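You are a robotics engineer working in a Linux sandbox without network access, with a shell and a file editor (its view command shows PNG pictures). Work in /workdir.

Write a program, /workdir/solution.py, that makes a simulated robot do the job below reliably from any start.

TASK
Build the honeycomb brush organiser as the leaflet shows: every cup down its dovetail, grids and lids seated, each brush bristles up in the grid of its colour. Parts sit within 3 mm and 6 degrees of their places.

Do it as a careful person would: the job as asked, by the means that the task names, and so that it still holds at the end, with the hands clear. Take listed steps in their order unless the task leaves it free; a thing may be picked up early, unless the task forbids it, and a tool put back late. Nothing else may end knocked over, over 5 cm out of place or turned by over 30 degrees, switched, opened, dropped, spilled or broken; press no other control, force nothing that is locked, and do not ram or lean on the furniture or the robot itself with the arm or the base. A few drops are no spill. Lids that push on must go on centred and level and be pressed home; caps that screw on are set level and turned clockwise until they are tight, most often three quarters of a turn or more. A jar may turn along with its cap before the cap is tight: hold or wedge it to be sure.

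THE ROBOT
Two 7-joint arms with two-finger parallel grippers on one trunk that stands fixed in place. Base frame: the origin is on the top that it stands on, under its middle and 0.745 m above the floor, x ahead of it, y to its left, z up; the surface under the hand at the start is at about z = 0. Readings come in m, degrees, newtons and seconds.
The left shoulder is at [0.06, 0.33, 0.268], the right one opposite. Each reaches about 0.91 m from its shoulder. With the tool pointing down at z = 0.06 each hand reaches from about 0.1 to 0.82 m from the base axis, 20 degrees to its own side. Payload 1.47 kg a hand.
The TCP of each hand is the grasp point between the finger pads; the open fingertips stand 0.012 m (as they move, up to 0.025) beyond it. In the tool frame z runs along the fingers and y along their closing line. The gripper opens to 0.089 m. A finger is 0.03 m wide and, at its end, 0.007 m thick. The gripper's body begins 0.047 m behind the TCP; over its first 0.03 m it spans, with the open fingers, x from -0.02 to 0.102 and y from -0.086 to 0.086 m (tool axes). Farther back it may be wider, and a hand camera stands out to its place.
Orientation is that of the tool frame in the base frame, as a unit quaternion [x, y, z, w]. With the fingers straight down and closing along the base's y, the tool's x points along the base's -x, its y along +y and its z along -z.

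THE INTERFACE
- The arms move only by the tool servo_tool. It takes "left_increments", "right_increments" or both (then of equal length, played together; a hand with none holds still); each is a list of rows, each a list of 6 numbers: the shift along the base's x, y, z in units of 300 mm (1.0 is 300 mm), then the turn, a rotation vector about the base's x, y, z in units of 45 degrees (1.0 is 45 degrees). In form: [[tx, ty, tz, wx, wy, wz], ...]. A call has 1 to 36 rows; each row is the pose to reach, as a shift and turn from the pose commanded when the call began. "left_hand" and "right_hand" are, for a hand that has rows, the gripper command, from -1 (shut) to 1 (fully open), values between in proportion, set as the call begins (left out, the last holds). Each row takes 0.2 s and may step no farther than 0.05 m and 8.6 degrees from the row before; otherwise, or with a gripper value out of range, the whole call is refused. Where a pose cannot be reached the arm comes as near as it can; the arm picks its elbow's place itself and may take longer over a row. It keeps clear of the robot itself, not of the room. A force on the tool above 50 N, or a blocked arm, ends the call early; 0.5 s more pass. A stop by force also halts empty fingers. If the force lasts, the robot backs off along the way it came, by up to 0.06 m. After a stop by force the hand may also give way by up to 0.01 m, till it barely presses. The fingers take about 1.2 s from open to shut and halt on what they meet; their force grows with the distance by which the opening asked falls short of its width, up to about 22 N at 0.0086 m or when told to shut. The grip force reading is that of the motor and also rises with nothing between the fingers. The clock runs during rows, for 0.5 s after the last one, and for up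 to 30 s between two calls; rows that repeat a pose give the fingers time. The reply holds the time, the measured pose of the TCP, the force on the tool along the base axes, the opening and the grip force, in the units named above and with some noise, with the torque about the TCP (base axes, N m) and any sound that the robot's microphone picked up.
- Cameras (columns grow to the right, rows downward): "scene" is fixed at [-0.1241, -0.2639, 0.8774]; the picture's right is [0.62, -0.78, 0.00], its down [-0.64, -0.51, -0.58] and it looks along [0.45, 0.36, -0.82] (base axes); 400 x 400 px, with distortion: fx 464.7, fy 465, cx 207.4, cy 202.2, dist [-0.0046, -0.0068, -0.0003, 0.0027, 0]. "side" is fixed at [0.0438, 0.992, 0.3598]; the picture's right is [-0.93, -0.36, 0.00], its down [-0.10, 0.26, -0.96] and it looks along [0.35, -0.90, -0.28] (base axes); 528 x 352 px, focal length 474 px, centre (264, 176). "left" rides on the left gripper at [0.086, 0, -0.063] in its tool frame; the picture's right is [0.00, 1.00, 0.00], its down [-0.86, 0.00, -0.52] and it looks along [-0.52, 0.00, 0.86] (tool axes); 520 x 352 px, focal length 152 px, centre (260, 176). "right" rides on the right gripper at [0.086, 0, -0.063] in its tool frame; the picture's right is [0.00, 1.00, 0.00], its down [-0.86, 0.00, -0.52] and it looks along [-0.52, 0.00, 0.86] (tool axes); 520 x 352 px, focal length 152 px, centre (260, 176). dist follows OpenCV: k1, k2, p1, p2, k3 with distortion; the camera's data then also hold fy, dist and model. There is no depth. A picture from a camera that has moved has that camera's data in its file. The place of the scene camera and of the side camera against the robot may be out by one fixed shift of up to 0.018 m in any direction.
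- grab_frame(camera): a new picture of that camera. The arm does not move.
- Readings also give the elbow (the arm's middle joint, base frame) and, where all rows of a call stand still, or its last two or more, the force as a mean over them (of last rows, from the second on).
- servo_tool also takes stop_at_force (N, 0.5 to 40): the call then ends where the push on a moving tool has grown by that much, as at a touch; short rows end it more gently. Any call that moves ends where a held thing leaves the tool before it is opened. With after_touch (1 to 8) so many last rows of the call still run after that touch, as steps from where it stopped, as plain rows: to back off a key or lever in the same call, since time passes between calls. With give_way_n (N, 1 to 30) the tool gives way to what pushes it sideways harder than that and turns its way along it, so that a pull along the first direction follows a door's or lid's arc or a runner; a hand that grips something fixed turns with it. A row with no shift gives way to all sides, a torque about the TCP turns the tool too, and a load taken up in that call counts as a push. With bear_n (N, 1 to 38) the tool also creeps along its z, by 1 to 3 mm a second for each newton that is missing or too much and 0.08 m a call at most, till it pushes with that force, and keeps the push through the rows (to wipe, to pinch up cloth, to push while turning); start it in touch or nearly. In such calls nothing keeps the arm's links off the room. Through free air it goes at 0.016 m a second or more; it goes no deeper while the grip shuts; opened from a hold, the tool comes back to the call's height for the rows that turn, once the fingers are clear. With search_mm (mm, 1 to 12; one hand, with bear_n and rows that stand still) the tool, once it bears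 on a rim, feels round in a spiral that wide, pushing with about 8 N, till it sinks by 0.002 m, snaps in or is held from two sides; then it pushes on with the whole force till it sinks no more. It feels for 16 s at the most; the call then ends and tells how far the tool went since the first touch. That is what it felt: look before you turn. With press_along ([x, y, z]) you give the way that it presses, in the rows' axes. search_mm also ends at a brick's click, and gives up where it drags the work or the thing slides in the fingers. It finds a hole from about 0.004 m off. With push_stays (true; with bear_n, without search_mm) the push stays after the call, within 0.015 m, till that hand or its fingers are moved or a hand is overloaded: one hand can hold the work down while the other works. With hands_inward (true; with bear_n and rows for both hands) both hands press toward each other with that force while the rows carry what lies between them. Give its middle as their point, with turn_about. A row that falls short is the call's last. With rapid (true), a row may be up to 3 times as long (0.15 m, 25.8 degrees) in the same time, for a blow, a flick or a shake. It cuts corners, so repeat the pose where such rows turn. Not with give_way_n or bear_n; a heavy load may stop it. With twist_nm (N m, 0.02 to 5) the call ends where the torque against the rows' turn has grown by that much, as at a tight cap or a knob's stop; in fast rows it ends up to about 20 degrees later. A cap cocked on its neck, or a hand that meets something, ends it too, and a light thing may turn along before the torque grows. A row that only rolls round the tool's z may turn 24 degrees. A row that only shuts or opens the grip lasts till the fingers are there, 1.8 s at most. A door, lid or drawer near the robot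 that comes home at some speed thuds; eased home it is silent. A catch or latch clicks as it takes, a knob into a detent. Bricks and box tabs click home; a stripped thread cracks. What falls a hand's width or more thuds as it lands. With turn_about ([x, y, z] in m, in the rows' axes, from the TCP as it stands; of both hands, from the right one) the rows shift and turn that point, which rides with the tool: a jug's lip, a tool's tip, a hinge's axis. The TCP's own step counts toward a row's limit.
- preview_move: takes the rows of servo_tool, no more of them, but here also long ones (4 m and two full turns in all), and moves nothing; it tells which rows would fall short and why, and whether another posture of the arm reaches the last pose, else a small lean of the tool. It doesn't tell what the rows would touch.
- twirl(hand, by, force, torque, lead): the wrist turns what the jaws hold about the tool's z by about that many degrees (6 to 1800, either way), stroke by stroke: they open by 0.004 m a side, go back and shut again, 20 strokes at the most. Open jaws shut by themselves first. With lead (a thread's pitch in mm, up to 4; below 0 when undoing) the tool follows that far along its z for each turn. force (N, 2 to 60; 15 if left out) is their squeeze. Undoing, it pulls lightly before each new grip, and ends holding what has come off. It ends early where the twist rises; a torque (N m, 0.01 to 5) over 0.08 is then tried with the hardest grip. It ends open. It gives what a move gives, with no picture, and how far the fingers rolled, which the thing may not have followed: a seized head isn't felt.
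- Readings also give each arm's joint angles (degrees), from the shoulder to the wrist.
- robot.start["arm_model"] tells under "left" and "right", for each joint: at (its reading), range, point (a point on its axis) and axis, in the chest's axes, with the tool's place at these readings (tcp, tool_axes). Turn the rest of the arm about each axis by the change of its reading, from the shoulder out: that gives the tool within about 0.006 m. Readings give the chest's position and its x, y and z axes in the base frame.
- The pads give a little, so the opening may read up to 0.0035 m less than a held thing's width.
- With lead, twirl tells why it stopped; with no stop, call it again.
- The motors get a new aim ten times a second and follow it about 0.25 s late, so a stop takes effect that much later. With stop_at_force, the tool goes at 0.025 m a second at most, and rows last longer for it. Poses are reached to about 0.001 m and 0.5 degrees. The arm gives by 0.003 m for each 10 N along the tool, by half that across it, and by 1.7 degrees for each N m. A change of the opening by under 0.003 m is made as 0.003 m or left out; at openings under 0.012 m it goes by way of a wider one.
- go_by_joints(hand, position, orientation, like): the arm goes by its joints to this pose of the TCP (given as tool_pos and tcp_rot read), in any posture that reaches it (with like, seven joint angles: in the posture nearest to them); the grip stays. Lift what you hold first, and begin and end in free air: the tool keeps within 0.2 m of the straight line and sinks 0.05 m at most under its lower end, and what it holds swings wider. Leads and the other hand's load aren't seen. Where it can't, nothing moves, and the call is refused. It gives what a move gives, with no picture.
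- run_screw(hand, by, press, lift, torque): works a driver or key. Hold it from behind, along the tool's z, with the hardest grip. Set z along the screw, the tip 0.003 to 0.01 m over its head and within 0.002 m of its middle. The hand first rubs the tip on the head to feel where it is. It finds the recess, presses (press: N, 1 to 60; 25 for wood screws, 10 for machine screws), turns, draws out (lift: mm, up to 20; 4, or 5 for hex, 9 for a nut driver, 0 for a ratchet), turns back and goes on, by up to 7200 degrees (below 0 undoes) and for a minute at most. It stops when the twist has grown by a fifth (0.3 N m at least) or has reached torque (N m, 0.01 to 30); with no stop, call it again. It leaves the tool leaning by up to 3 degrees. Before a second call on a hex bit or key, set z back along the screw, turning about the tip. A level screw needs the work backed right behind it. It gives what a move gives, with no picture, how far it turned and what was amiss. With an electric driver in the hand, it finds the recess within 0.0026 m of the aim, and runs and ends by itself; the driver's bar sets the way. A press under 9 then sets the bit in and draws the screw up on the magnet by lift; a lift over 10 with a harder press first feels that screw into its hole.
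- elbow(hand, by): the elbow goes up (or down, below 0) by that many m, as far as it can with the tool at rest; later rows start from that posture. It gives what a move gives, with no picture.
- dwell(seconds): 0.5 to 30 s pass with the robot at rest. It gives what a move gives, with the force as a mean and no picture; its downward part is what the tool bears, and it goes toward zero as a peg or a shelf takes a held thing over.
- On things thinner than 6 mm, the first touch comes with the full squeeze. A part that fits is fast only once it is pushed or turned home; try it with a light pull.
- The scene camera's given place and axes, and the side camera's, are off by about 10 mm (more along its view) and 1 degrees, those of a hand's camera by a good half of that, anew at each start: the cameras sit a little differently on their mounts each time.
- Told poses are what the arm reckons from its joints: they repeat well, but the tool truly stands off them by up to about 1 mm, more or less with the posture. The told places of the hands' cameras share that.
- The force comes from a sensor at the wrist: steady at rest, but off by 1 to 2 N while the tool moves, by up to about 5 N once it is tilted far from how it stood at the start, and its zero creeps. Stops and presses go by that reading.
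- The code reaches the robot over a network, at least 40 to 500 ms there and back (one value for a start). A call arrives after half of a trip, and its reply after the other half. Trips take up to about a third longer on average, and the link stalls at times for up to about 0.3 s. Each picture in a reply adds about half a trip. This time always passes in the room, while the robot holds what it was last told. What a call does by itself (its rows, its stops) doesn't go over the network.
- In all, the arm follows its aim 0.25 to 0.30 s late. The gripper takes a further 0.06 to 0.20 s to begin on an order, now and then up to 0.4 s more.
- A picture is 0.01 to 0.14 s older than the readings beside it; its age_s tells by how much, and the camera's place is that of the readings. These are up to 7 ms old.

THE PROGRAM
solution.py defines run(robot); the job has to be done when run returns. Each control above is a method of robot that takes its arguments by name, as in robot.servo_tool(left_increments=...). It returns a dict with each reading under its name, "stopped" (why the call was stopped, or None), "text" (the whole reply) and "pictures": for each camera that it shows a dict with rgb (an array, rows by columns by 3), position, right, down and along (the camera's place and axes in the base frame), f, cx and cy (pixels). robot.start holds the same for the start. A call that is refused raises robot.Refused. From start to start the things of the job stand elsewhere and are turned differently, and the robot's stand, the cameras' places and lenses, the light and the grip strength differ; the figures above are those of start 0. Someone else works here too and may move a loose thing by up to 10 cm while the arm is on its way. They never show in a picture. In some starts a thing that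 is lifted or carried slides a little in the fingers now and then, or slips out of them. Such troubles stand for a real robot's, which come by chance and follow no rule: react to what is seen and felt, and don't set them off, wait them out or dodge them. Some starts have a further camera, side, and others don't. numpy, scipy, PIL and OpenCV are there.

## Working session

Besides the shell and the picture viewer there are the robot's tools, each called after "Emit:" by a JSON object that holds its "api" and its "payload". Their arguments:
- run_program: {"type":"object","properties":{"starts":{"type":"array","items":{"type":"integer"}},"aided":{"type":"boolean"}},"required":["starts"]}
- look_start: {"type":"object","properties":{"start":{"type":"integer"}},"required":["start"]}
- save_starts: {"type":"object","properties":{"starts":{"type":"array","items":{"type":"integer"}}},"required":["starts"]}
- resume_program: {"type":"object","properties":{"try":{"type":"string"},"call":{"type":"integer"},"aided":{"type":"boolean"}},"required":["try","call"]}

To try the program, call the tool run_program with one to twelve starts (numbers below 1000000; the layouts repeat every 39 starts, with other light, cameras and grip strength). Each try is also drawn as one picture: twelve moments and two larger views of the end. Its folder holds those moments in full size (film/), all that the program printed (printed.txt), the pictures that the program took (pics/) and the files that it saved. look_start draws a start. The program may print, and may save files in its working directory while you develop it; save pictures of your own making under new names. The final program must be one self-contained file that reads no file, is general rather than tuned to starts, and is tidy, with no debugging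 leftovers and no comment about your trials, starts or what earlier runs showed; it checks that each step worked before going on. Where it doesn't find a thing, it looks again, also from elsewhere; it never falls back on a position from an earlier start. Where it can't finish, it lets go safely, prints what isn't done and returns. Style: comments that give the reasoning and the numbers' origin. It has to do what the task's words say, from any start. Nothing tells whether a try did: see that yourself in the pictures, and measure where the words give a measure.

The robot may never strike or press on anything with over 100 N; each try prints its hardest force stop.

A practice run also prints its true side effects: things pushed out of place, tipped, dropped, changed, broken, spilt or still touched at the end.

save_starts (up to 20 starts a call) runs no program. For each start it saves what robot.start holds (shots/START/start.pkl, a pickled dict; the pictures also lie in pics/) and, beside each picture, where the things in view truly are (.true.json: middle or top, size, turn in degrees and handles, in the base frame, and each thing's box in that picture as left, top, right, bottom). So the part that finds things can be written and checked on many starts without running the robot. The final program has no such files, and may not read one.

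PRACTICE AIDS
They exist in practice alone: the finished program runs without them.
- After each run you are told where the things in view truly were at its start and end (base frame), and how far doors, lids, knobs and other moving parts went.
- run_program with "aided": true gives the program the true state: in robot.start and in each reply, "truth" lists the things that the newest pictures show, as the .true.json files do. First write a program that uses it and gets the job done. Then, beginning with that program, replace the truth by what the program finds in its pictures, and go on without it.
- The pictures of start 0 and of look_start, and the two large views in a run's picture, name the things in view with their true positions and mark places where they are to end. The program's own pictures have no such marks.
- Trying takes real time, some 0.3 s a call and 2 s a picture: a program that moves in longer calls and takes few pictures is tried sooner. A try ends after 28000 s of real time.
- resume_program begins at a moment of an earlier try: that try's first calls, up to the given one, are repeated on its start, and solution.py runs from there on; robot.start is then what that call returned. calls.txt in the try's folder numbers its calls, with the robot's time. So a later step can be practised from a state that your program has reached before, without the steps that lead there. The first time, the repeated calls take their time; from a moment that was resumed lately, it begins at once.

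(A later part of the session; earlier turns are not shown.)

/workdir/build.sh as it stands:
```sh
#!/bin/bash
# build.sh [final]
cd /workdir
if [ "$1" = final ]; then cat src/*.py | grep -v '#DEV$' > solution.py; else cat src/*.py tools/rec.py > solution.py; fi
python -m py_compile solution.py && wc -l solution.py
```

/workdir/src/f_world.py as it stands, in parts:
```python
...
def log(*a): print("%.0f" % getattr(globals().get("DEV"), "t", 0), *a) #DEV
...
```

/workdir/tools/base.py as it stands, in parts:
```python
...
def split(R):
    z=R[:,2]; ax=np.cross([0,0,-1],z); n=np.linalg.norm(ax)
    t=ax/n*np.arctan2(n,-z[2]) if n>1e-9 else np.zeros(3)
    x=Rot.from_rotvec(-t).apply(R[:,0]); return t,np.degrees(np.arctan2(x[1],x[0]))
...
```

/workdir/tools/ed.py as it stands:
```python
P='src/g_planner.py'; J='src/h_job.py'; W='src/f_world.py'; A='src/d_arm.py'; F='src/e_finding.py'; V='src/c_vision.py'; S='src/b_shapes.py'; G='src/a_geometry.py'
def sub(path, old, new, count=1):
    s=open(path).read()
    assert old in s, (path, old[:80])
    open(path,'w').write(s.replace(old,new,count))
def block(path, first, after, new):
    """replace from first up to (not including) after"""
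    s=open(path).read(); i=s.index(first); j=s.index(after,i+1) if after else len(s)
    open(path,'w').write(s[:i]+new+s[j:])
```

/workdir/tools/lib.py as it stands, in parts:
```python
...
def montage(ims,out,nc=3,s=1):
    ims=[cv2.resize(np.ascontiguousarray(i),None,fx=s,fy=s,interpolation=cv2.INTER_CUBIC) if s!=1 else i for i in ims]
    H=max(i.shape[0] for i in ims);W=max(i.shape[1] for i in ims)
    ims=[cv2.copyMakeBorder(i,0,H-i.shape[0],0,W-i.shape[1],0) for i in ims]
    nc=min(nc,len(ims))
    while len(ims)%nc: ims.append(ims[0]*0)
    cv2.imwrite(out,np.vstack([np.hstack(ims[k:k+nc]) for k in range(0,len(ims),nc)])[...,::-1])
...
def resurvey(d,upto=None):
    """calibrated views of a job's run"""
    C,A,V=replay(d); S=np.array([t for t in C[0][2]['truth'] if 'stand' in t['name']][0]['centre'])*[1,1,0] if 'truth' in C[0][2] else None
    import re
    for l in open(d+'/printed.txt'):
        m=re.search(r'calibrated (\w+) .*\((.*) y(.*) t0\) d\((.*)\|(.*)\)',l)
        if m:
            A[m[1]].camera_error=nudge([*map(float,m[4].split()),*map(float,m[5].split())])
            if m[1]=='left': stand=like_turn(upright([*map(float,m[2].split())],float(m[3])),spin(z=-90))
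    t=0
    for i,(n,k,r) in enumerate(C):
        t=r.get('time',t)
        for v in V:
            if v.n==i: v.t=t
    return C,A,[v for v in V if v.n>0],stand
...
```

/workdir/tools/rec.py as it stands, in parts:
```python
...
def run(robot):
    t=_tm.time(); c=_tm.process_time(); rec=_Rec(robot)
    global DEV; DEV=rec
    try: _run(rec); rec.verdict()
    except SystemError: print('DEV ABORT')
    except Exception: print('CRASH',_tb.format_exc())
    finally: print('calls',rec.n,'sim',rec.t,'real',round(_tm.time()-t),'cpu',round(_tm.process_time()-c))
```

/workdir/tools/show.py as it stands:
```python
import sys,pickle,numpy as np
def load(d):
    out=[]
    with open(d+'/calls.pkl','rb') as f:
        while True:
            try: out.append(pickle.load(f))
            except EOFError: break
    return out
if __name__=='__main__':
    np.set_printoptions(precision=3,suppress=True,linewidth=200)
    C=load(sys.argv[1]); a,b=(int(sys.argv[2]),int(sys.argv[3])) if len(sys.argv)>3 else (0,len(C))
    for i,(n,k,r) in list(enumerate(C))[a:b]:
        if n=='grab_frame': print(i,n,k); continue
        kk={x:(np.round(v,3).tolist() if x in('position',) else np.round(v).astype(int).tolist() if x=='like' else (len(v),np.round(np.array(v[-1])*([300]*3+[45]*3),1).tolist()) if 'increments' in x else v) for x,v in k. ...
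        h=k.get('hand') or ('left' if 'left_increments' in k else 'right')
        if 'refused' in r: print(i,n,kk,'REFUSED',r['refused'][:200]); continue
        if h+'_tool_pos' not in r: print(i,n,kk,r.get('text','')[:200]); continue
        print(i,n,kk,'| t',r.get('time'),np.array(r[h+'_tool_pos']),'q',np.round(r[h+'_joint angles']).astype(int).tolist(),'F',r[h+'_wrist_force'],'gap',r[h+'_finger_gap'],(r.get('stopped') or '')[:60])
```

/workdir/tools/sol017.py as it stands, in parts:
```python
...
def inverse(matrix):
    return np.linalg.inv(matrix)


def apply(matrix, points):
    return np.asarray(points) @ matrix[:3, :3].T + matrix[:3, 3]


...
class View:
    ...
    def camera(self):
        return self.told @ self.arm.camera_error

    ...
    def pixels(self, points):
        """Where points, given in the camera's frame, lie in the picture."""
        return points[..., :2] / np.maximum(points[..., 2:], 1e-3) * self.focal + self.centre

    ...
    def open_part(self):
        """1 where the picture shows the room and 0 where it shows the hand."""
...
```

View /workdir/v/a.png

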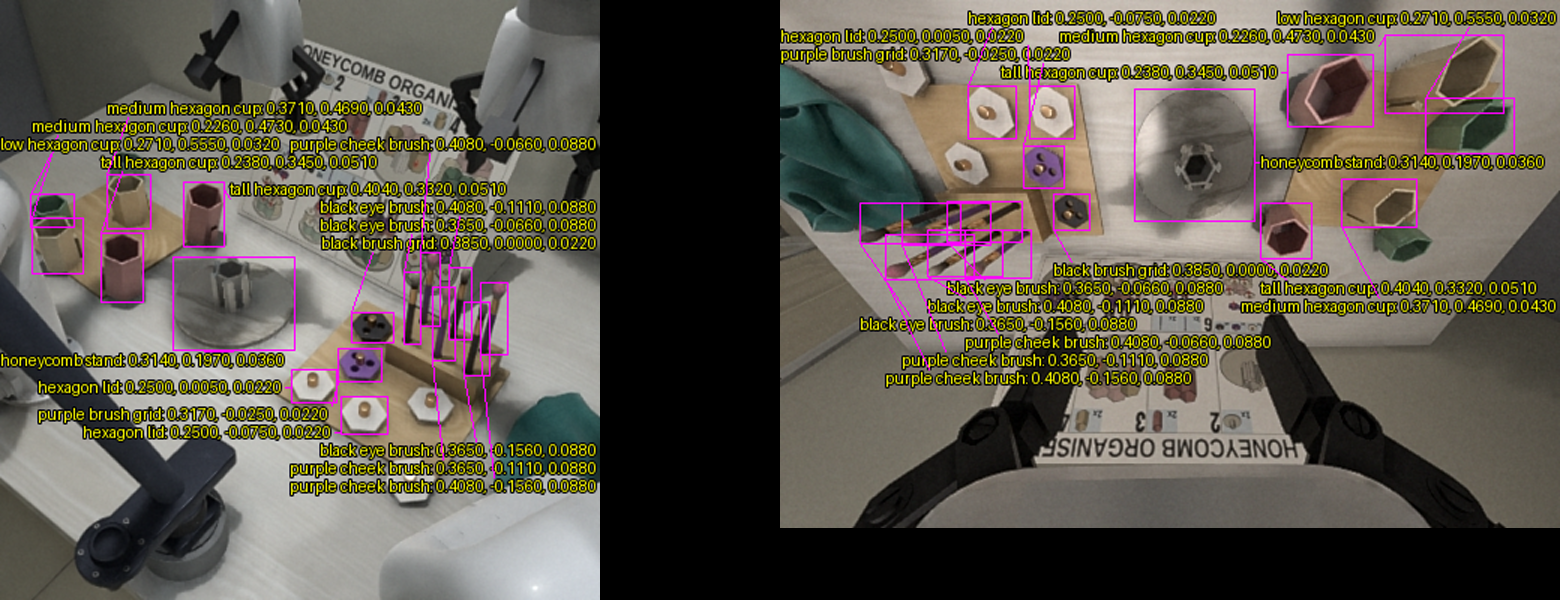

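```bash
cd /workdir && cat > /tmp/lf.py <<'EOF'
from lib import *
ims=[]
for d in sorted(glob.glob('runs/02[2-5]_start*')):
    if not os.path.exists(d+'/calls.pkl'): continue
    s=int(d.split('start')[1])
    C,A,V,stand=resurvey(d)
    snap=[r['snap'] for n,k,r in C if 'snap' in r and any(t[0]=='leaflet' for t in r['snap']['things'])][0]
    L=[t[1] for t in snap['things'] if t[0]=='leaflet'][0]
    ys,zs=np.meshgrid(np.linspace(.213,-.213,380),np.linspace(.305,0,272))
    pts=apply(L,np.stack([0*ys,ys,zs],-1).reshape(-1,3))
    acc=np.zeros((272*380,3));wt=np.zeros(272*380)
    for v in V[:60]:
        loc=apply(inverse(v.camera),pts); px=v.pixels(loc)
        ok=(loc[:,2]>.03)&np.all((px>2)&(px<v.size-3),axis=1)
        ip=np.clip(px.round().astype(int),0,v.size-1)
        ok&=v.open_part()[ip[:,1],ip[:,0]]>0
        m=np.float32(px.reshape(272,380,2))
        im=cv2.remap(v.rgb,m,None,cv2.INTER_CUBIC).reshape(-1,3)
        ray=v.camera[:3,3]-pts; dist=np.linalg.norm(ray,axis=1); c=np.maximum(-(ray@L[:3,0])/dist,0)
        w=ok*(c/dist**2)**6
        acc+=im*w[:,None]; wt+=w
    im=(acc/np.maximum(wt,1e-9)[:,None]).reshape(272,380,3); im=np.clip(im*200/np.percentile(im,85),0,255).astype(np.uint8)
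    cv2.putText(im,str(s),(5,20),0,.6,(255,0,0),2); ims.append(im)
montage(ims,'v/a.png',4)
EOF
./py /tmp/lf.py
```

```text
(no output)
```

View /workdir/v/a.png

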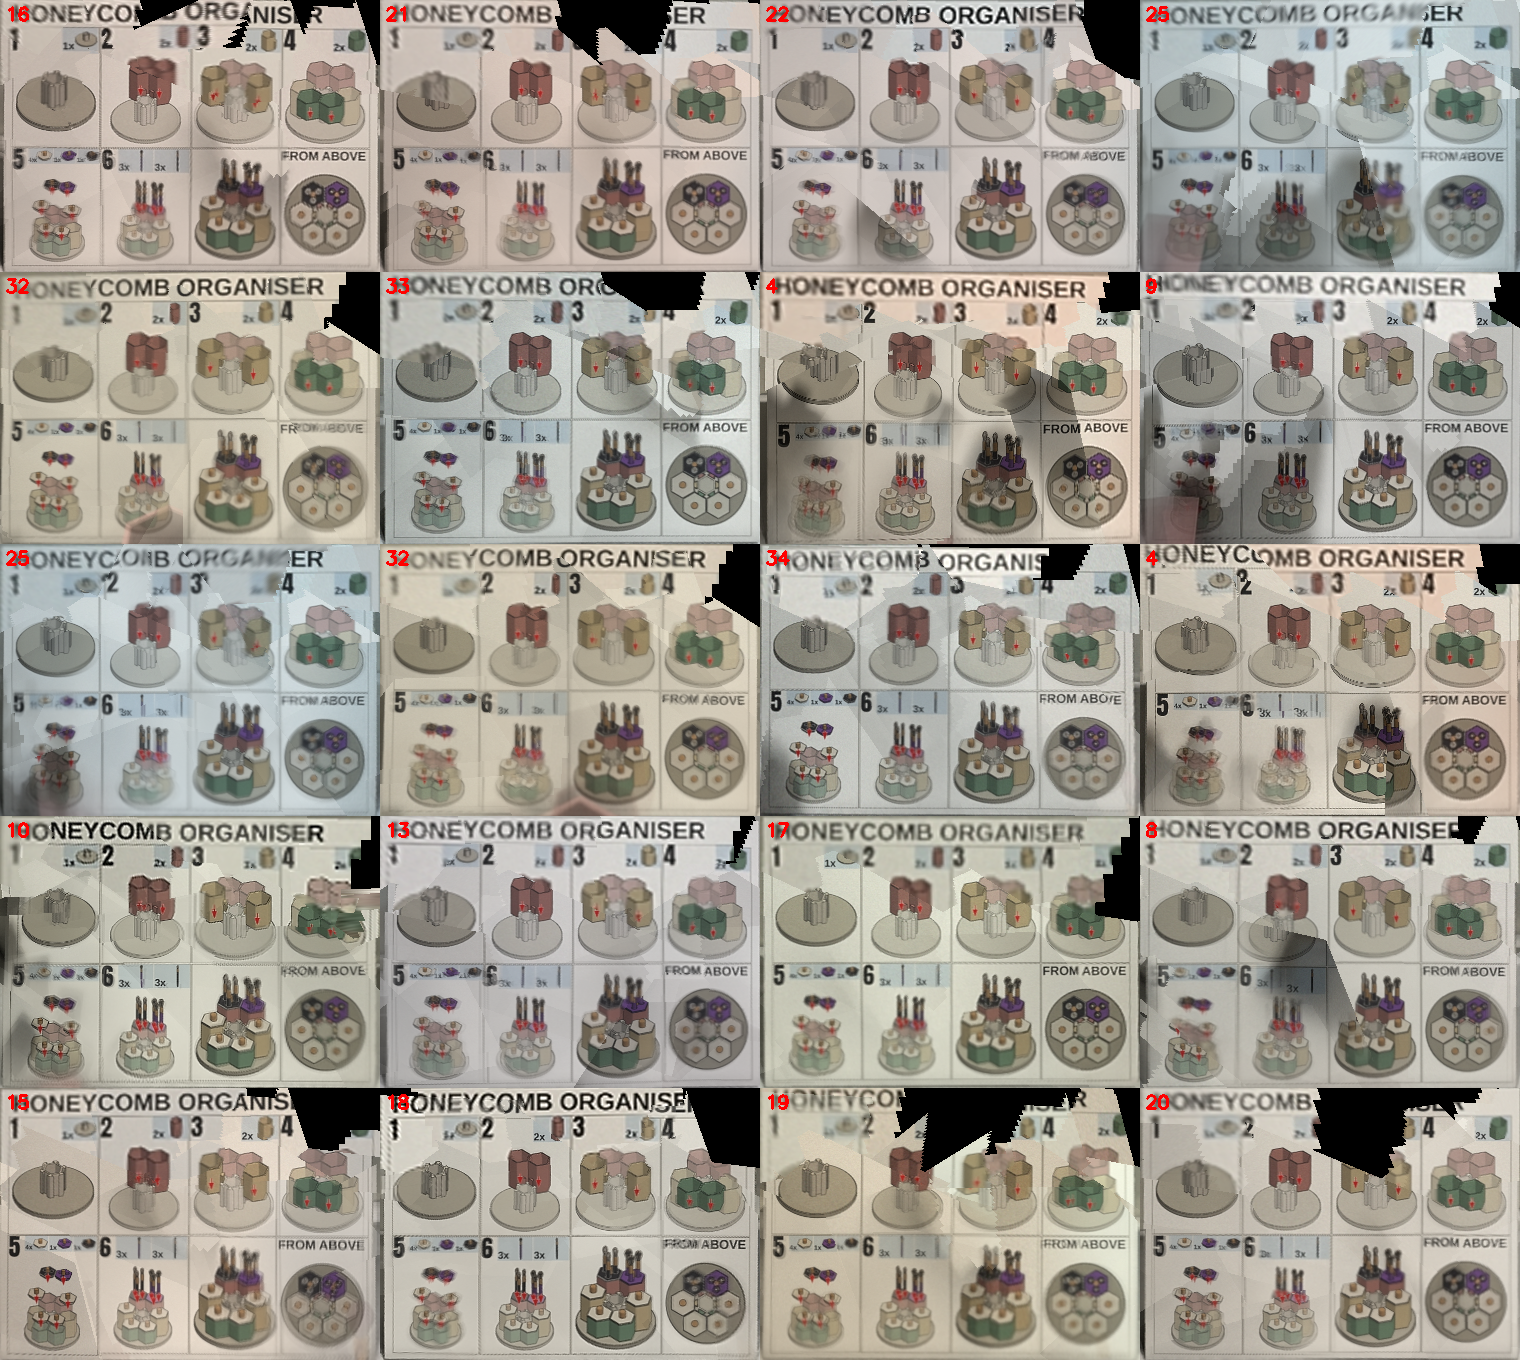

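```bash
cd /workdir && ls runs/025_start15/pics | head -5; ls runs/025_start15/film; cat tools/brief.sh; ./py - <<'EOF'
from ed import *
sub('/workdir/tools/rec.py','''    global DEV; DEV=rec
''','''    global DEV, print; DEV=rec
    import builtins; lf=open('log.txt','w')
    def print(*a):
        builtins.print(*a,file=lf,flush=True)
        if str(a[0])[:1].isupper() or str(a[0]).startswith('calls'): builtins.print(*a)
''')
sub('/workdir/tools/lib.py',"open(d+'/printed.txt')","open(d+('/log.txt' if os.path.exists(d+'/log.txt') else '/printed.txt'))")
EOF
grep -n printed tools/*.py tools/*.sh | cut -c1-160; ./build.sh
```

```text
000_left.json
000_left.png
000_right.json
000_right.png
000_scene.json
00_0s.png
01_29s.png
02_65s.png
03_112s.png
04_143s.png
05_200s.png
06_249s.png
07_351s.png
08_436s.png
09_541s.png
10_748s.png
11_796s.png
#!/bin/bash
# brief.sh dir : one line per part + setbacks
grep -E "Setback|PICK|search|put down|SOUND|STOP|slid|missing|slipped|entry [0-9]|Not done|ABORT|calls |seated\?" $1/printed.txt | sed -E 's/world stand.*missing/world missing/; s/ grasp \([^y]*/ g(/; s/ to \(.*//' | cut -c1-${2:-120}
tools/lib.py:76:    for l in open(d+('/log.txt' if os.path.exists(d+'/log.txt') else '/printed.txt')):
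tools/mc.py:54:    picks=[m for l in open(d+'/printed.txt') for m in [re.match(r'(\d+) PICK ([a-z ]+) \((\S+) (\S+) (\S+) .* to \((\S+) (\S+) (\S+) y\S+ t0\)',l
tools/sol017.py:342:    """An A3 board, printed with two rows of four panels. It faces -x."""
tools/brief.sh:3:grep -E "Setback|PICK|search|put down|SOUND|STOP|slid|missing|slipped|entry [0-9]|Not done|ABORT|calls |seated\?" $1/printed.txt | sed -E 's/wo
2572 solution.py
```

```bash
cd /workdir && sed -i 's#\$1/printed.txt#$(ls $1/log.txt $1/printed.txt 2>/dev/null | head -1)#' tools/brief.sh
```

```text
(no output)
```

Emit:
{"api": "run_program", "payload": {"starts": [23,24,26,27,28,29,30,31,35,37,38]}}

```text
start 23: the program ran to its end; ended at 777 s after 539 calls; force stops 0; side effects: none; picture: runs/027_start23/film.png
truly, at the start (base frame, m): honeycomb stand middle [0.278, 0.222, 0.036], turned -4.0 degrees; tall hexagon cup middle [0.274, 0.388, 0.054], turned -42.0 degrees; black brush grid middle [0.385, 0.0, 0.022], turned -90.0 degrees; black eye brush middle [0.365, -0.066, 0.088], turned -90.0 degrees; black eye brush middle [0.408, -0.111, 0.088], turned -90.0 degrees; black eye brush middle [0.365, -0.156, 0.088], turned -90.0 degrees; tall hexagon cup middle [0.412, 0.381, 0.054], turned 69.0 degrees; purple brush grid middle [0.317, -0.025, 0.022], turned -90.0 degrees; purple cheek brush middle [0.408, -0.066, 0.088], turned -90.0 degrees; purple cheek brush middle [0.365, -0.111, 0.088], turned -90.0 degrees; purple cheek brush middle [0.408, -0.156, 0.088], turned -90.0 degrees; medium hexagon cup middle [0.271, 0.48, 0.043], turned -4.0 degrees; hexagon lid middle [0.206, 0.015, 0.019], turned -70.0 degrees; medium hexagon cup middle [0.447, 0.495,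 0.04], turned -90.0 degrees; hexagon lid middle [0.25, -0.075, 0.022], turned -90.0 degrees; low hexagon cup middle [0.255, 0.557, 0.032], turned 85.0 degrees
truly, at the end (base frame, m): honeycomb stand middle [0.278, 0.222, 0.036], turned -4.0 degrees; tall hexagon cup middle [0.327, 0.218, 0.058], turned -3.0 degrees; black brush grid middle [0.307, 0.266, 0.109], turned -63.0 degrees; black eye brush middle [0.295, 0.259, 0.096], turned -38.0 degrees; black eye brush middle [0.319, 0.258, 0.096], turned -132.0 degrees; black eye brush middle [0.308, 0.279, 0.096], turned -47.0 degrees; tall hexagon cup middle [0.306, 0.264, 0.058], turned 57.0 degrees; purple brush grid middle [0.33, 0.218, 0.109], turned -62.0 degrees; purple cheek brush middle [0.331, 0.231, 0.096], turned -72.0 degrees; purple cheek brush middle [0.319, 0.212, 0.096], turned -33.0 degrees; purple cheek brush middle [0.341, 0.211, 0.096], turned 177.0 degrees; medium hexagon cup middle [0.301, 0.177, 0.047], turned -62.0 degrees; hexagon lid middle [0.249, 0.178, 0.065], turned -4.0 degrees; medium hexagon cup middle [0.257, 0.267, 0.047], turned 116.0 degrees; hexagon lid middle [0.226, 0.226, 0.065], turned -66.0 degrees; low hexagon cup middle [0.251, 0.181, 0.036], turned -124.0 degrees
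Done: all 18 parts are in their places.
calls 538 sim 776.5 real 1066 cpu 89

start 24: the program ran to its end; ended at 815 s after 593 calls; force stops 0; side effects: none; picture: runs/027_start24/film.png
truly, at the start (base frame, m): honeycomb stand middle [0.274, 0.282, 0.036], turned 24.0 degrees; tall hexagon cup middle [0.326, 0.446, 0.051], turned -12.0 degrees; black brush grid middle [0.385, 0.1, 0.022], turned -90.0 degrees; black eye brush middle [0.365, 0.034, 0.088], turned -90.0 degrees; black eye brush middle [0.408, -0.011, 0.088], turned -90.0 degrees; black eye brush middle [0.365, -0.056, 0.088], turned -90.0 degrees; tall hexagon cup middle [0.378, 0.698, 0.054], turned -52.0 degrees; purple brush grid middle [0.317, 0.075, 0.022], turned -90.0 degrees; purple cheek brush middle [0.408, 0.034, 0.088], turned -90.0 degrees; purple cheek brush middle [0.365, -0.011, 0.088], turned -90.0 degrees; purple cheek brush middle [0.408, -0.056, 0.088], turned -90.0 degrees; medium hexagon cup middle [0.219, 0.567, 0.04], turned 102.0 degrees; hexagon lid middle [0.212, 0.102, 0.02], turned -145.0 degrees; medium hexagon cup middle [0.216, 0.687, 0.039], turned -61.0 degrees; hexagon lid middle [0.25, 0.025, 0.022], turned -90.0 degrees; low hexagon cup middle [0.435, 0.486, 0.032], turned 130.0 degrees
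truly, at the end (base frame, m): honeycomb stand middle [0.274, 0.282, 0.036], turned 24.0 degrees; tall hexagon cup middle [0.314, 0.253, 0.058], turned -36.0 degrees; black brush grid middle [0.323, 0.303, 0.109], turned -94.0 degrees; black eye brush middle [0.31, 0.303, 0.096], turned -74.0 degrees; black eye brush middle [0.33, 0.314, 0.096], turned -82.0 degrees; black eye brush middle [0.329, 0.291, 0.096], turned -53.0 degrees; tall hexagon cup middle [0.32, 0.302, 0.058], turned 24.0 degrees; purple brush grid middle [0.317, 0.252, 0.109], turned -96.0 degrees; purple cheek brush middle [0.322, 0.24, 0.096], turned 25.0 degrees; purple cheek brush middle [0.303, 0.253, 0.096], turned -67.0 degrees; purple cheek brush middle [0.323, 0.263, 0.096], turned -13.0 degrees; medium hexagon cup middle [0.269, 0.232, 0.047], turned -96.0 degrees; hexagon lid middle [0.231, 0.313, 0.065], turned -96.0 degrees; medium hexagon cup middle [0.281, 0.332, 0.047], turned 83.0 degrees; hexagon lid middle [0.281, 0.335, 0.087], turned -37.0 degrees; low hexagon cup middle [0.229, 0.263, 0.036], turned -156.0 degrees
Setback: the left arm cannot swing there: it found no way there; nothing moved.
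Done: all 18 parts are in their places.
calls 589 sim 814.8 real 1169 cpu 95

start 26: the program ran to its end; ended at 859 s after 558 calls; force stops 0; side effects: pressed on sconce spotlight with the arm or base; picture: runs/027_start26/film.png
truly, at the start (base frame, m): honeycomb stand middle [0.294, 0.098, 0.036], turned -118.0 degrees; tall hexagon cup middle [0.182, 0.27, 0.054], turned 92.0 degrees; black brush grid middle [0.343, -0.117, 0.022], turned -96.0 degrees; black eye brush middle [0.316, -0.181, 0.088], turned -96.0 degrees; black eye brush middle [0.354, -0.23, 0.088], turned -96.0 degrees; black eye brush middle [0.306, -0.27, 0.088], turned -96.0 degrees; tall hexagon cup middle [0.414, 0.281, 0.05], turned -141.0 degrees; purple brush grid middle [0.272, -0.135, 0.022], turned -96.0 degrees; purple cheek brush middle [0.358, -0.185, 0.088], turned -96.0 degrees; purple cheek brush middle [0.311, -0.225, 0.088], turned -96.0 degrees; purple cheek brush middle [0.349, -0.275, 0.088], turned -96.0 degrees; medium hexagon cup middle [0.229, 0.361, 0.043], turned 1.0 degrees; hexagon lid middle [0.189, -0.085, 0.022], turned 129.0 degrees; medium hexagon cup middle [0.299, 0.466, 0.043], turned 93.0 degrees; hexagon lid middle [0.159, -0.176, 0.019], turned -81.0 degrees; low hexagon cup middle [0.179, 0.45, 0.032], turned 124.0 degrees
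truly, at the end (base frame, m): honeycomb stand middle [0.294, 0.099, 0.036], turned -118.0 degrees; tall hexagon cup middle [0.321, 0.056, 0.058], turned -58.0 degrees; black brush grid middle [0.346, 0.101, 0.109], turned -117.0 degrees; black eye brush middle [0.334, 0.107, 0.096], turned -63.0 degrees; black eye brush middle [0.357, 0.109, 0.096], turned -86.0 degrees; black eye brush middle [0.347, 0.087, 0.096], turned -64.0 degrees; tall hexagon cup middle [0.344, 0.101, 0.058], turned 2.0 degrees; purple brush grid middle [0.322, 0.055, 0.109], turned -118.0 degrees; purple cheek brush middle [0.334, 0.061, 0.096], turned -154.0 degrees; purple cheek brush middle [0.31, 0.061, 0.096], turned -49.0 degrees; purple cheek brush middle [0.323, 0.042, 0.096], turned -112.0 degrees; medium hexagon cup middle [0.317, 0.143, 0.047], turned 63.0 degrees; hexagon lid middle [0.265, 0.144, 0.065], turned -178.0 degrees; medium hexagon cup middle [0.27, 0.055, 0.047], turned -118.0 degrees; hexagon lid middle [0.241, 0.098, 0.065], turned -59.0 degrees; low hexagon cup middle [0.244, 0.097, 0.036], turned -179.0 degrees
Setback: the right arm was stopped in its swing.
Setback: the right arm was stopped in its swing.
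Setback: the right arm was stopped in its swing.
Setback: the right arm was stopped in its swing.
Setback: the right arm was stopped in its swing.
Setback: the right arm was stopped in its swing.
Setback: the right arm was stopped in its swing.
Setback: the left arm has no clear way to its goal.
Done: all 18 parts are in their places.
calls 558 sim 858.5 real 1140 cpu 104

start 27: the program ran to its end; ended at 969 s after 517 calls; force stops 0; side effects: none; picture: runs/027_start27/film.png
truly, at the start (base frame, m): honeycomb stand middle [0.3, 0.2, 0.036], turned -90.0 degrees; tall hexagon cup middle [0.278, 0.391, 0.054], turned -151.0 degrees; black brush grid middle [0.408, 0.039, 0.022], turned -97.0 degrees; black eye brush middle [0.365, -0.066, 0.088], turned -90.0 degrees; black eye brush middle [0.408, -0.111, 0.088], turned -90.0 degrees; black eye brush middle [0.365, -0.156, 0.088], turned -90.0 degrees; tall hexagon cup middle [0.396, 0.358, 0.052], turned -47.0 degrees; purple brush grid middle [0.317, -0.025, 0.022], turned -90.0 degrees; purple cheek brush middle [0.408, -0.066, 0.088], turned -90.0 degrees; purple cheek brush middle [0.365, -0.111, 0.088], turned -90.0 degrees; purple cheek brush middle [0.408, -0.156, 0.088], turned -90.0 degrees; medium hexagon cup middle [0.272, 0.478, 0.043], turned 7.0 degrees; hexagon lid middle [0.25, 0.005, 0.022], turned -90.0 degrees; medium hexagon cup middle [0.415, 0.494, 0.043], turned 178.0 degrees; hexagon lid middle [0.25, -0.075, 0.022], turned -90.0 degrees; low hexagon cup middle [0.235, 0.608, 0.029], turned -116.0 degrees
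truly, at the end (base frame, m): honeycomb stand middle [0.3, 0.2, 0.036], turned -90.0 degrees; tall hexagon cup middle [0.343, 0.225, 0.058], turned 30.0 degrees; black brush grid middle [0.345, 0.227, 0.109], turned -90.0 degrees; black eye brush middle [0.352, 0.215, 0.096], turned -89.0 degrees; black eye brush middle [0.331, 0.226, 0.096], turned -59.0 degrees; black eye brush middle [0.352, 0.238, 0.096], turned -76.0 degrees; tall hexagon cup middle [0.343, 0.175, 0.058], turned -30.0 degrees; purple brush grid middle [0.345, 0.175, 0.109], turned -90.0 degrees; purple cheek brush middle [0.351, 0.186, 0.096], turned -77.0 degrees; purple cheek brush middle [0.332, 0.174, 0.096], turned -59.0 degrees; purple cheek brush middle [0.351, 0.164, 0.096], turned 151.0 degrees; medium hexagon cup middle [0.3, 0.15, 0.047], turned -91.0 degrees; hexagon lid middle [0.254, 0.175, 0.065], turned -91.0 degrees; medium hexagon cup middle [0.301, 0.25, 0.047], turned 89.0 degrees; hexagon lid middle [0.254, 0.227, 0.065], turned -30.0 degrees; low hexagon cup middle [0.256, 0.176, 0.036], turned -152.0 degrees
Done: all 18 parts are in their places.
calls 517 sim 968.3 real 1200 cpu 84

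start 28: the program ran to its end; ended at 768 s after 521 calls; force stops 0; side effects: none; picture: runs/027_start28/film.png
truly, at the start (base frame, m): honeycomb stand middle [0.273, 0.198, 0.036], turned 148.0 degrees; tall hexagon cup middle [0.269, 0.401, 0.054], turned 84.0 degrees; black brush grid middle [0.385, 0.0, 0.022], turned -90.0 degrees; black eye brush middle [0.365, -0.066, 0.088], turned -90.0 degrees; black eye brush middle [0.408, -0.111, 0.088], turned -90.0 degrees; black eye brush middle [0.365, -0.156, 0.088], turned -90.0 degrees; tall hexagon cup middle [0.4, 0.377, 0.054], turned -175.0 degrees; purple brush grid middle [0.317, -0.025, 0.022], turned -90.0 degrees; purple cheek brush middle [0.408, -0.066, 0.088], turned -90.0 degrees; purple cheek brush middle [0.365, -0.111, 0.088], turned -90.0 degrees; purple cheek brush middle [0.408, -0.156, 0.088], turned -90.0 degrees; medium hexagon cup middle [0.266, 0.499, 0.043], turned -12.0 degrees; hexagon lid middle [0.22, 0.021, 0.022], turned 113.0 degrees; medium hexagon cup middle [0.37, 0.477, 0.043], turned 168.0 degrees; hexagon lid middle [0.25, -0.075, 0.022], turned -90.0 degrees; low hexagon cup middle [0.282, 0.575, 0.032], turned -12.0 degrees
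truly, at the end (base frame, m): honeycomb stand middle [0.273, 0.198, 0.036], turned 148.0 degrees; tall hexagon cup middle [0.315, 0.172, 0.058], turned -32.0 degrees; black brush grid middle [0.319, 0.223, 0.109], turned -91.0 degrees; black eye brush middle [0.305, 0.223, 0.096], turned -48.0 degrees; black eye brush middle [0.324, 0.212, 0.096], turned -134.0 degrees; black eye brush middle [0.325, 0.234, 0.096], turned -77.0 degrees; tall hexagon cup middle [0.317, 0.221, 0.058], turned 29.0 degrees; purple brush grid middle [0.317, 0.171, 0.109], turned -92.0 degrees; purple cheek brush middle [0.324, 0.183, 0.096], turned -122.0 degrees; purple cheek brush middle [0.304, 0.172, 0.096], turned -62.0 degrees; purple cheek brush middle [0.324, 0.16, 0.096], turned 148.0 degrees; medium hexagon cup middle [0.271, 0.149, 0.047], turned -93.0 degrees; hexagon lid middle [0.229, 0.227, 0.065], turned 146.0 degrees; medium hexagon cup middle [0.275, 0.248, 0.047], turned 87.0 degrees; hexagon lid middle [0.226, 0.173, 0.065], turned -91.0 degrees; low hexagon cup middle [0.229, 0.175, 0.036], turned -152.0 degrees
Done: all 18 parts are in their places.
calls 521 sim 767.8 real 1055 cpu 88

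start 29: the program ran to its end; ended at 872 s after 563 calls; force stops 0; side effects: none; picture: runs/027_start29/film.png
truly, at the start (base frame, m): honeycomb stand middle [0.324, 0.213, 0.036], turned 170.0 degrees; tall hexagon cup middle [0.301, 0.388, 0.054], turned 6.0 degrees; black brush grid middle [0.405, 0.005, 0.022], turned 64.0 degrees; black eye brush middle [0.365, -0.066, 0.088], turned -90.0 degrees; black eye brush middle [0.408, -0.111, 0.088], turned -90.0 degrees; black eye brush middle [0.365, -0.156, 0.088], turned -90.0 degrees; tall hexagon cup middle [0.428, 0.392, 0.054], turned -170.0 degrees; purple brush grid middle [0.317, -0.025, 0.022], turned -90.0 degrees; purple cheek brush middle [0.408, -0.066, 0.088], turned -90.0 degrees; purple cheek brush middle [0.365, -0.111, 0.088], turned -90.0 degrees; purple cheek brush middle [0.408, -0.156, 0.088], turned -90.0 degrees; medium hexagon cup middle [0.292, 0.465, 0.043], turned 6.0 degrees; hexagon lid middle [0.225, 0.051, 0.02], turned -105.0 degrees; medium hexagon cup middle [0.398, 0.477, 0.043], turned -174.0 degrees; hexagon lid middle [0.202, -0.037, 0.018], turned 19.0 degrees; low hexagon cup middle [0.288, 0.569, 0.032], turned 39.0 degrees
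truly, at the end (base frame, m): honeycomb stand middle [0.324, 0.213, 0.036], turned 170.0 degrees; tall hexagon cup middle [0.372, 0.204, 0.058], turned -10.0 degrees; black brush grid middle [0.358, 0.253, 0.109], turned 49.0 degrees; black eye brush middle [0.367, 0.244, 0.096], turned -68.0 degrees; black eye brush middle [0.346, 0.249, 0.096], turned 51.0 degrees; black eye brush middle [0.361, 0.266, 0.096], turned -44.0 degrees; tall hexagon cup middle [0.356, 0.251, 0.058], turned 50.0 degrees; purple brush grid middle [0.376, 0.203, 0.109], turned -69.0 degrees; purple cheek brush middle [0.377, 0.216, 0.096], turned -69.0 degrees; purple cheek brush middle [0.385, 0.195, 0.096], turned 18.0 degrees; purple cheek brush middle [0.363, 0.198, 0.096], turned 53.0 degrees; medium hexagon cup middle [0.342, 0.166, 0.047], turned -68.0 degrees; hexagon lid middle [0.292, 0.172, 0.065], turned -69.0 degrees; medium hexagon cup middle [0.307, 0.26, 0.047], turned 109.0 degrees; hexagon lid middle [0.307, 0.263, 0.087], turned 50.0 degrees; low hexagon cup middle [0.293, 0.175, 0.036], turned -129.0 degrees
Setback: the low does not go down into its place.
Done: all 18 parts are in their places.
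calls 563 sim 871.8 real 1174 cpu 96

start 30: the program ran to its end; ended at 930 s after 544 calls; force stops 0; side effects: none; picture: runs/027_start30/film.png
truly, at the start (base frame, m): honeycomb stand middle [0.292, 0.203, 0.036], turned -90.0 degrees; tall hexagon cup middle [0.273, 0.34, 0.051], turned -165.0 degrees; black brush grid middle [0.392, 0.061, 0.018], turned -28.0 degrees; black eye brush middle [0.365, -0.066, 0.088], turned -90.0 degrees; black eye brush middle [0.408, -0.111, 0.088], turned -90.0 degrees; black eye brush middle [0.365, -0.156, 0.088], turned -90.0 degrees; tall hexagon cup middle [0.375, 0.378, 0.054], turned -111.0 degrees; purple brush grid middle [0.317, -0.025, 0.022], turned -90.0 degrees; purple cheek brush middle [0.408, -0.066, 0.088], turned -90.0 degrees; purple cheek brush middle [0.365, -0.111, 0.088], turned -90.0 degrees; purple cheek brush middle [0.408, -0.156, 0.088], turned -90.0 degrees; medium hexagon cup middle [0.235, 0.453, 0.043], turned 146.0 degrees; hexagon lid middle [0.202, 0.034, 0.018], turned 71.0 degrees; medium hexagon cup middle [0.377, 0.475, 0.043], turned 179.0 degrees; hexagon lid middle [0.25, -0.075, 0.022], turned -90.0 degrees; low hexagon cup middle [0.291, 0.602, 0.031], turned -9.0 degrees
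truly, at the end (base frame, m): honeycomb stand middle [0.292, 0.203, 0.036], turned -90.0 degrees; tall hexagon cup middle [0.335, 0.228, 0.058], turned 30.0 degrees; black brush grid middle [0.337, 0.23, 0.109], turned 30.0 degrees; black eye brush middle [0.343, 0.218, 0.096], turned -90.0 degrees; black eye brush middle [0.324, 0.231, 0.096], turned -77.0 degrees; black eye brush middle [0.343, 0.241, 0.096], turned -62.0 degrees; tall hexagon cup middle [0.335, 0.178, 0.058], turned -29.0 degrees; purple brush grid middle [0.337, 0.178, 0.109], turned -89.0 degrees; purple cheek brush middle [0.344, 0.19, 0.096], turned -72.0 degrees; purple cheek brush middle [0.325, 0.178, 0.096], turned -57.0 degrees; purple cheek brush middle [0.343, 0.167, 0.096], turned 164.0 degrees; medium hexagon cup middle [0.292, 0.154, 0.047], turned -89.0 degrees; hexagon lid middle [0.293, 0.257, 0.087], turned 89.0 degrees; medium hexagon cup middle [0.292, 0.253, 0.047], turned 90.0 degrees; hexagon lid middle [0.246, 0.179, 0.065], turned -32.0 degrees; low hexagon cup middle [0.249, 0.18, 0.036], turned -152.0 degrees
Done: all 18 parts are in their places.
calls 544 sim 929.8 real 1240 cpu 101

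start 31: the program ran to its end; ended at 972 s after 568 calls; force stops 0; side effects: none; picture: runs/027_start31/film.png
truly, at the start (base frame, m): honeycomb stand middle [0.333, 0.164, 0.036], turned -167.0 degrees; tall hexagon cup middle [0.269, 0.347, 0.054], turned -3.0 degrees; black brush grid middle [0.346, 0.006, 0.019], turned 1.0 degrees; black eye brush middle [0.365, -0.116, 0.088], turned -90.0 degrees; black eye brush middle [0.408, -0.161, 0.088], turned -90.0 degrees; black eye brush middle [0.365, -0.206, 0.088], turned -90.0 degrees; tall hexagon cup middle [0.38, 0.328, 0.054], turned 149.0 degrees; purple brush grid middle [0.317, -0.075, 0.022], turned -90.0 degrees; purple cheek brush middle [0.408, -0.116, 0.088], turned -90.0 degrees; purple cheek brush middle [0.365, -0.161, 0.088], turned -90.0 degrees; purple cheek brush middle [0.408, -0.206, 0.088], turned -90.0 degrees; medium hexagon cup middle [0.272, 0.425, 0.043], turned -3.0 degrees; hexagon lid middle [0.25, -0.045, 0.022], turned -90.0 degrees; medium hexagon cup middle [0.378, 0.42, 0.043], turned 177.0 degrees; hexagon lid middle [0.25, -0.125, 0.022], turned -90.0 degrees; low hexagon cup middle [0.258, 0.557, 0.029], turned -74.0 degrees
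truly, at the end (base frame, m): honeycomb stand middle [0.333, 0.164, 0.036], turned -167.0 degrees; tall hexagon cup middle [0.382, 0.175, 0.058], turned 12.0 degrees; black brush grid middle [0.384, 0.176, 0.109], turned 13.0 degrees; black eye brush middle [0.372, 0.18, 0.096], turned -70.0 degrees; black eye brush middle [0.394, 0.184, 0.096], turned 102.0 degrees; black eye brush middle [0.388, 0.163, 0.096], turned -47.0 degrees; tall hexagon cup middle [0.367, 0.128, 0.058], turned -47.0 degrees; purple brush grid middle [0.369, 0.127, 0.109], turned -107.0 degrees; purple cheek brush middle [0.372, 0.114, 0.096], turned -46.0 degrees; purple cheek brush middle [0.356, 0.13, 0.096], turned -46.0 degrees; purple cheek brush middle [0.378, 0.136, 0.096], turned -42.0 degrees; medium hexagon cup middle [0.348, 0.211, 0.047], turned 72.0 degrees; hexagon lid middle [0.297, 0.203, 0.065], turned -46.0 degrees; medium hexagon cup middle [0.319, 0.117, 0.047], turned -107.0 degrees; hexagon lid middle [0.281, 0.153, 0.065], turned -48.0 degrees; low hexagon cup middle [0.299, 0.201, 0.036], turned 132.0 degrees
Setback: the tall is not where it was.
Done: all 18 parts are in their places.
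calls 568 sim 971.4 real 1206 cpu 90

start 35: the program ran to its end; ended at 907 s after 529 calls; force stops 0; side effects: none; picture: runs/027_start35/film.png
truly, at the start (base frame, m): honeycomb stand middle [0.28, 0.22, 0.036], turned -107.0 degrees; tall hexagon cup middle [0.344, 0.386, 0.054], turned -83.0 degrees; black brush grid middle [0.344, 0.052, 0.02], turned -4.0 degrees; black eye brush middle [0.365, -0.066, 0.088], turned -90.0 degrees; black eye brush middle [0.408, -0.111, 0.088], turned -90.0 degrees; black eye brush middle [0.365, -0.156, 0.088], turned -90.0 degrees; tall hexagon cup middle [0.438, 0.579, 0.051], turned -145.0 degrees; purple brush grid middle [0.317, -0.025, 0.022], turned -90.0 degrees; purple cheek brush middle [0.408, -0.066, 0.088], turned -90.0 degrees; purple cheek brush middle [0.365, -0.111, 0.088], turned -90.0 degrees; purple cheek brush middle [0.408, -0.156, 0.088], turned -90.0 degrees; medium hexagon cup middle [0.265, 0.477, 0.043], turned 1.0 degrees; hexagon lid middle [0.234, 0.055, 0.019], turned 177.0 degrees; medium hexagon cup middle [0.45, 0.349, 0.039], turned -169.0 degrees; hexagon lid middle [0.25, -0.075, 0.022], turned -90.0 degrees; low hexagon cup middle [0.228, 0.578, 0.032], turned -59.0 degrees
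truly, at the end (base frame, m): honeycomb stand middle [0.28, 0.22, 0.036], turned -107.0 degrees; tall hexagon cup middle [0.314, 0.183, 0.058], turned -47.0 degrees; black brush grid middle [0.332, 0.233, 0.109], turned 14.0 degrees; black eye brush middle [0.335, 0.22, 0.096], turned -16.0 degrees; black eye brush middle [0.319, 0.236, 0.096], turned -59.0 degrees; black eye brush middle [0.342, 0.242, 0.096], turned -76.0 degrees; tall hexagon cup middle [0.329, 0.231, 0.058], turned 14.0 degrees; purple brush grid middle [0.316, 0.181, 0.109], turned -105.0 degrees; purple cheek brush middle [0.325, 0.191, 0.096], turned -167.0 degrees; purple cheek brush middle [0.303, 0.184, 0.096], turned -61.0 degrees; purple cheek brush middle [0.319, 0.169, 0.096], turned 134.0 degrees; medium hexagon cup middle [0.267, 0.171, 0.047], turned -106.0 degrees; hexagon lid middle [0.244, 0.258, 0.065], turned -108.0 degrees; medium hexagon cup middle [0.296, 0.267, 0.047], turned 72.0 degrees; hexagon lid middle [0.23, 0.208, 0.065], turned -47.0 degrees; low hexagon cup middle [0.233, 0.209, 0.036], turned -167.0 degrees
Done: all 18 parts are in their places.
calls 529 sim 906.4 real 1143 cpu 93

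start 37: the program ran to its end; ended at 827 s after 561 calls; force stops 0; side effects: none; picture: runs/027_start37/film.png
truly, at the start (base frame, m): honeycomb stand middle [0.192, 0.108, 0.036], turned -137.0 degrees; tall hexagon cup middle [0.289, 0.297, 0.054], turned 1.0 degrees; black brush grid middle [0.379, -0.103, 0.022], turned -92.0 degrees; black eye brush middle [0.357, -0.168, 0.088], turned -92.0 degrees; black eye brush middle [0.398, -0.215, 0.088], turned -92.0 degrees; black eye brush middle [0.353, -0.258, 0.088], turned -92.0 degrees; tall hexagon cup middle [0.443, 0.281, 0.054], turned 113.0 degrees; purple brush grid middle [0.31, -0.125, 0.022], turned -92.0 degrees; purple cheek brush middle [0.4, -0.17, 0.088], turned -92.0 degrees; purple cheek brush middle [0.355, -0.213, 0.088], turned -92.0 degrees; purple cheek brush middle [0.396, -0.259, 0.088], turned -92.0 degrees; medium hexagon cup middle [0.288, 0.375, 0.043], turned 1.0 degrees; hexagon lid middle [0.222, -0.076, 0.022], turned 109.0 degrees; medium hexagon cup middle [0.394, 0.376, 0.043], turned -179.0 degrees; hexagon lid middle [0.222, -0.179, 0.022], turned -4.0 degrees; low hexagon cup middle [0.22, 0.485, 0.03], turned 162.0 degrees
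truly, at the end (base frame, m): honeycomb stand middle [0.192, 0.108, 0.036], turned -137.0 degrees; tall hexagon cup middle [0.24, 0.093, 0.058], turned -16.0 degrees; black brush grid middle [0.23, 0.144, 0.109], turned -76.0 degrees; black eye brush middle [0.217, 0.141, 0.096], turned -16.0 degrees; black eye brush middle [0.239, 0.136, 0.096], turned -137.0 degrees; black eye brush middle [0.233, 0.156, 0.096], turned -108.0 degrees; tall hexagon cup middle [0.228, 0.142, 0.058], turned 44.0 degrees; purple brush grid middle [0.243, 0.093, 0.109], turned -76.0 degrees; purple cheek brush middle [0.247, 0.105, 0.096], turned -110.0 degrees; purple cheek brush middle [0.231, 0.09, 0.096], turned -3.0 degrees; purple cheek brush middle [0.252, 0.083, 0.096], turned 161.0 degrees; medium hexagon cup middle [0.204, 0.059, 0.047], turned -75.0 degrees; hexagon lid middle [0.141, 0.122, 0.065], turned 104.0 degrees; medium hexagon cup middle [0.181, 0.157, 0.047], turned 103.0 degrees; hexagon lid middle [0.18, 0.159, 0.087], turned 43.0 degrees; low hexagon cup middle [0.157, 0.074, 0.036], turned -136.0 degrees
Setback: the tall is not where it was.
Done: all 18 parts are in their places.
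calls 561 sim 826.8 real 1062 cpu 96

start 38: the program ran to its end; ended at 945 s after 566 calls; force stops 0; side effects: none; picture: runs/027_start38/film.png
truly, at the start (base frame, m): honeycomb stand middle [0.312, 0.143, 0.036], turned 77.0 degrees; tall hexagon cup middle [0.25, 0.327, 0.054], turned 128.0 degrees; black brush grid middle [0.376, -0.049, 0.022], turned -88.0 degrees; black eye brush middle [0.358, -0.115, 0.088], turned -88.0 degrees; black eye brush middle [0.403, -0.159, 0.088], turned -88.0 degrees; black eye brush middle [0.362, -0.205, 0.088], turned -88.0 degrees; tall hexagon cup middle [0.401, 0.315, 0.054], turned -142.0 degrees; purple brush grid middle [0.309, -0.076, 0.022], turned -88.0 degrees; purple cheek brush middle [0.401, -0.114, 0.088], turned -88.0 degrees; purple cheek brush middle [0.36, -0.16, 0.088], turned -88.0 degrees; purple cheek brush middle [0.405, -0.204, 0.088], turned -88.0 degrees; medium hexagon cup middle [0.226, 0.43, 0.04], turned 81.0 degrees; hexagon lid middle [0.241, -0.048, 0.022], turned -88.0 degrees; medium hexagon cup middle [0.4, 0.426, 0.043], turned -178.0 degrees; hexagon lid middle [0.244, -0.128, 0.022], turned -88.0 degrees; low hexagon cup middle [0.223, 0.52, 0.029], turned -12.0 degrees
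truly, at the end (base frame, m): honeycomb stand middle [0.312, 0.143, 0.036], turned 77.0 degrees; tall hexagon cup middle [0.349, 0.109, 0.058], turned -42.0 degrees; black brush grid middle [0.362, 0.157, 0.109], turned -102.0 degrees; black eye brush middle [0.35, 0.16, 0.096], turned -58.0 degrees; black eye brush middle [0.371, 0.167, 0.096], turned -93.0 degrees; black eye brush middle [0.365, 0.144, 0.096], turned -43.0 degrees; tall hexagon cup middle [0.359, 0.157, 0.058], turned 17.0 degrees; purple brush grid middle [0.352, 0.107, 0.109], turned -102.0 degrees; purple cheek brush middle [0.34, 0.109, 0.096], turned -44.0 degrees; purple cheek brush middle [0.356, 0.094, 0.096], turned -56.0 degrees; purple cheek brush middle [0.361, 0.116, 0.096], turned -53.0 degrees; medium hexagon cup middle [0.324, 0.192, 0.047], turned 76.0 degrees; hexagon lid middle [0.261, 0.126, 0.065], turned -102.0 degrees; medium hexagon cup middle [0.301, 0.095, 0.047], turned -103.0 degrees; hexagon lid middle [0.273, 0.18, 0.065], turned -43.0 degrees; low hexagon cup middle [0.264, 0.127, 0.036], turned -162.0 degrees
Setback: the purple grid is not where it was.
Setback: the part or its place has shifted.
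Done: all 18 parts are in their places.
calls 565 sim 945.0 real 1216 cpu 93
```

```bash
cd /workdir; grep -n -B3 -A3 -E "STOP|Setback" runs/027_start26/log.txt | cut -c1-220 | head -90
```

```text
321-584 down d(-0.2 0.5 0.2|0.1 0.0 0.0) [ 0.1 -0.9  0.6]
322-585 grip 0.0100 [ 0.1 -0.9  0.7]
323-588 travel right (0.350 0.053 0.328 y153 t145) [37, 9, 0, 93, 31, 94, 62] 1
324:   STOP 385 go_by_joints stopped (right hand): the arm was blocked (hand on something outside); the commanded pose is now the measured one
325:Setback: the right arm was stopped in its swing.
326-592 travel right (0.350 0.053 0.328 y153 t145) [37, 9, 0, 93, 31, 94, 62] 1
327:   STOP 387 go_by_joints stopped (right hand): the arm was blocked (hand on something outside); the commanded pose is now the measured one
328:Setback: the right arm was stopped in its swing.
329-594 travel right (0.350 0.053 0.328 y153 t145) [37, 9, 0, 93, 31, 94, 62] 1
330:   STOP 389 go_by_joints stopped (right hand): the arm was blocked (hand on something outside); the commanded pose is now the measured one
331:Setback: the right arm was stopped in its swing.
332-596 travel right (0.350 0.053 0.328 y153 t145) [37, 9, 0, 93, 31, 94, 62] 1
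333:   STOP 391 go_by_joints stopped (right hand): the arm was blocked (hand on something outside); the commanded pose is now the measured one
334:Setback: the right arm was stopped in its swing.
335-598 put down purple brush (0.487 0.427 0.008 y120 t90)
336-598 travel right (0.395 0.335 0.157 y-135 t125) [62, 39, 0, 89, -96, 14, 106] 2
337:   STOP 393 go_by_joints stopped (right hand): the arm was blocked (hand on something outside); the commanded pose is now the measured one
338:Setback: the right arm was stopped in its swing.
339-603 put down purple brush (0.487 0.427 0.008 y120 t90)
340-603 travel right (0.395 0.335 0.157 y-135 t125) [62, 39, 0, 89, -96, 14, 106] 2
341:   STOP 395 go_by_joints stopped (right hand): the arm was blocked (hand on something outside); the commanded pose is now the measured one
342:Setback: the right arm was stopped in its swing.
343-609 put down purple brush (0.487 0.427 0.008 y120 t90)
344-609 travel right (0.395 0.335 0.157 y-135 t125) [62, 39, 0, 89, -96, 14, 106] 2
345:   STOP 397 go_by_joints stopped (right hand): the arm was blocked (hand on something outside); the commanded pose is now the measured one
346:Setback: the right arm was stopped in its swing.
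347-616 put down purple brush (0.487 0.427 0.008 y120 t90)
348-616 travel right (0.395 0.335 0.157 y-135 t125) [62, 39, 0, 89, -96, 14, 106] 2
349-623   brush slide 1.0 tip None
--
427-746 PICK black brush (0.355 -0.229 0.009 y-8 t1) left grasp (0.016 0.009 0.130 y30 t35) cost 0.0 0.0 0.4  to (0.358 0.109 0.015 y18 t0)
428-746 travel right (0.205 -0.777 0.300 y-2 t180) [-72, -2, 0, 107, 0, 75, 0] 2
429-754 travel left (0.391 -0.214 0.223 y-157 t146) None None
430:Setback: the left arm has no clear way to its goal.
431-754 PICK black brush (0.355 -0.229 0.009 y-8 t1) left grasp (0.013 0.013 0.130 y45 t35) cost 0.0 0.0 0.4  to (0.358 0.109 0.015 y3 t0)
432-754 travel left (0.386 -0.205 0.223 y-142 t146) [47, 33, 0, 77, 35, 76, 74] 2
433-764 sight black brush 0.74 36 like 1.00 d(0.3 -0.1 0.0|0.0 -0.1 -0.0)
```

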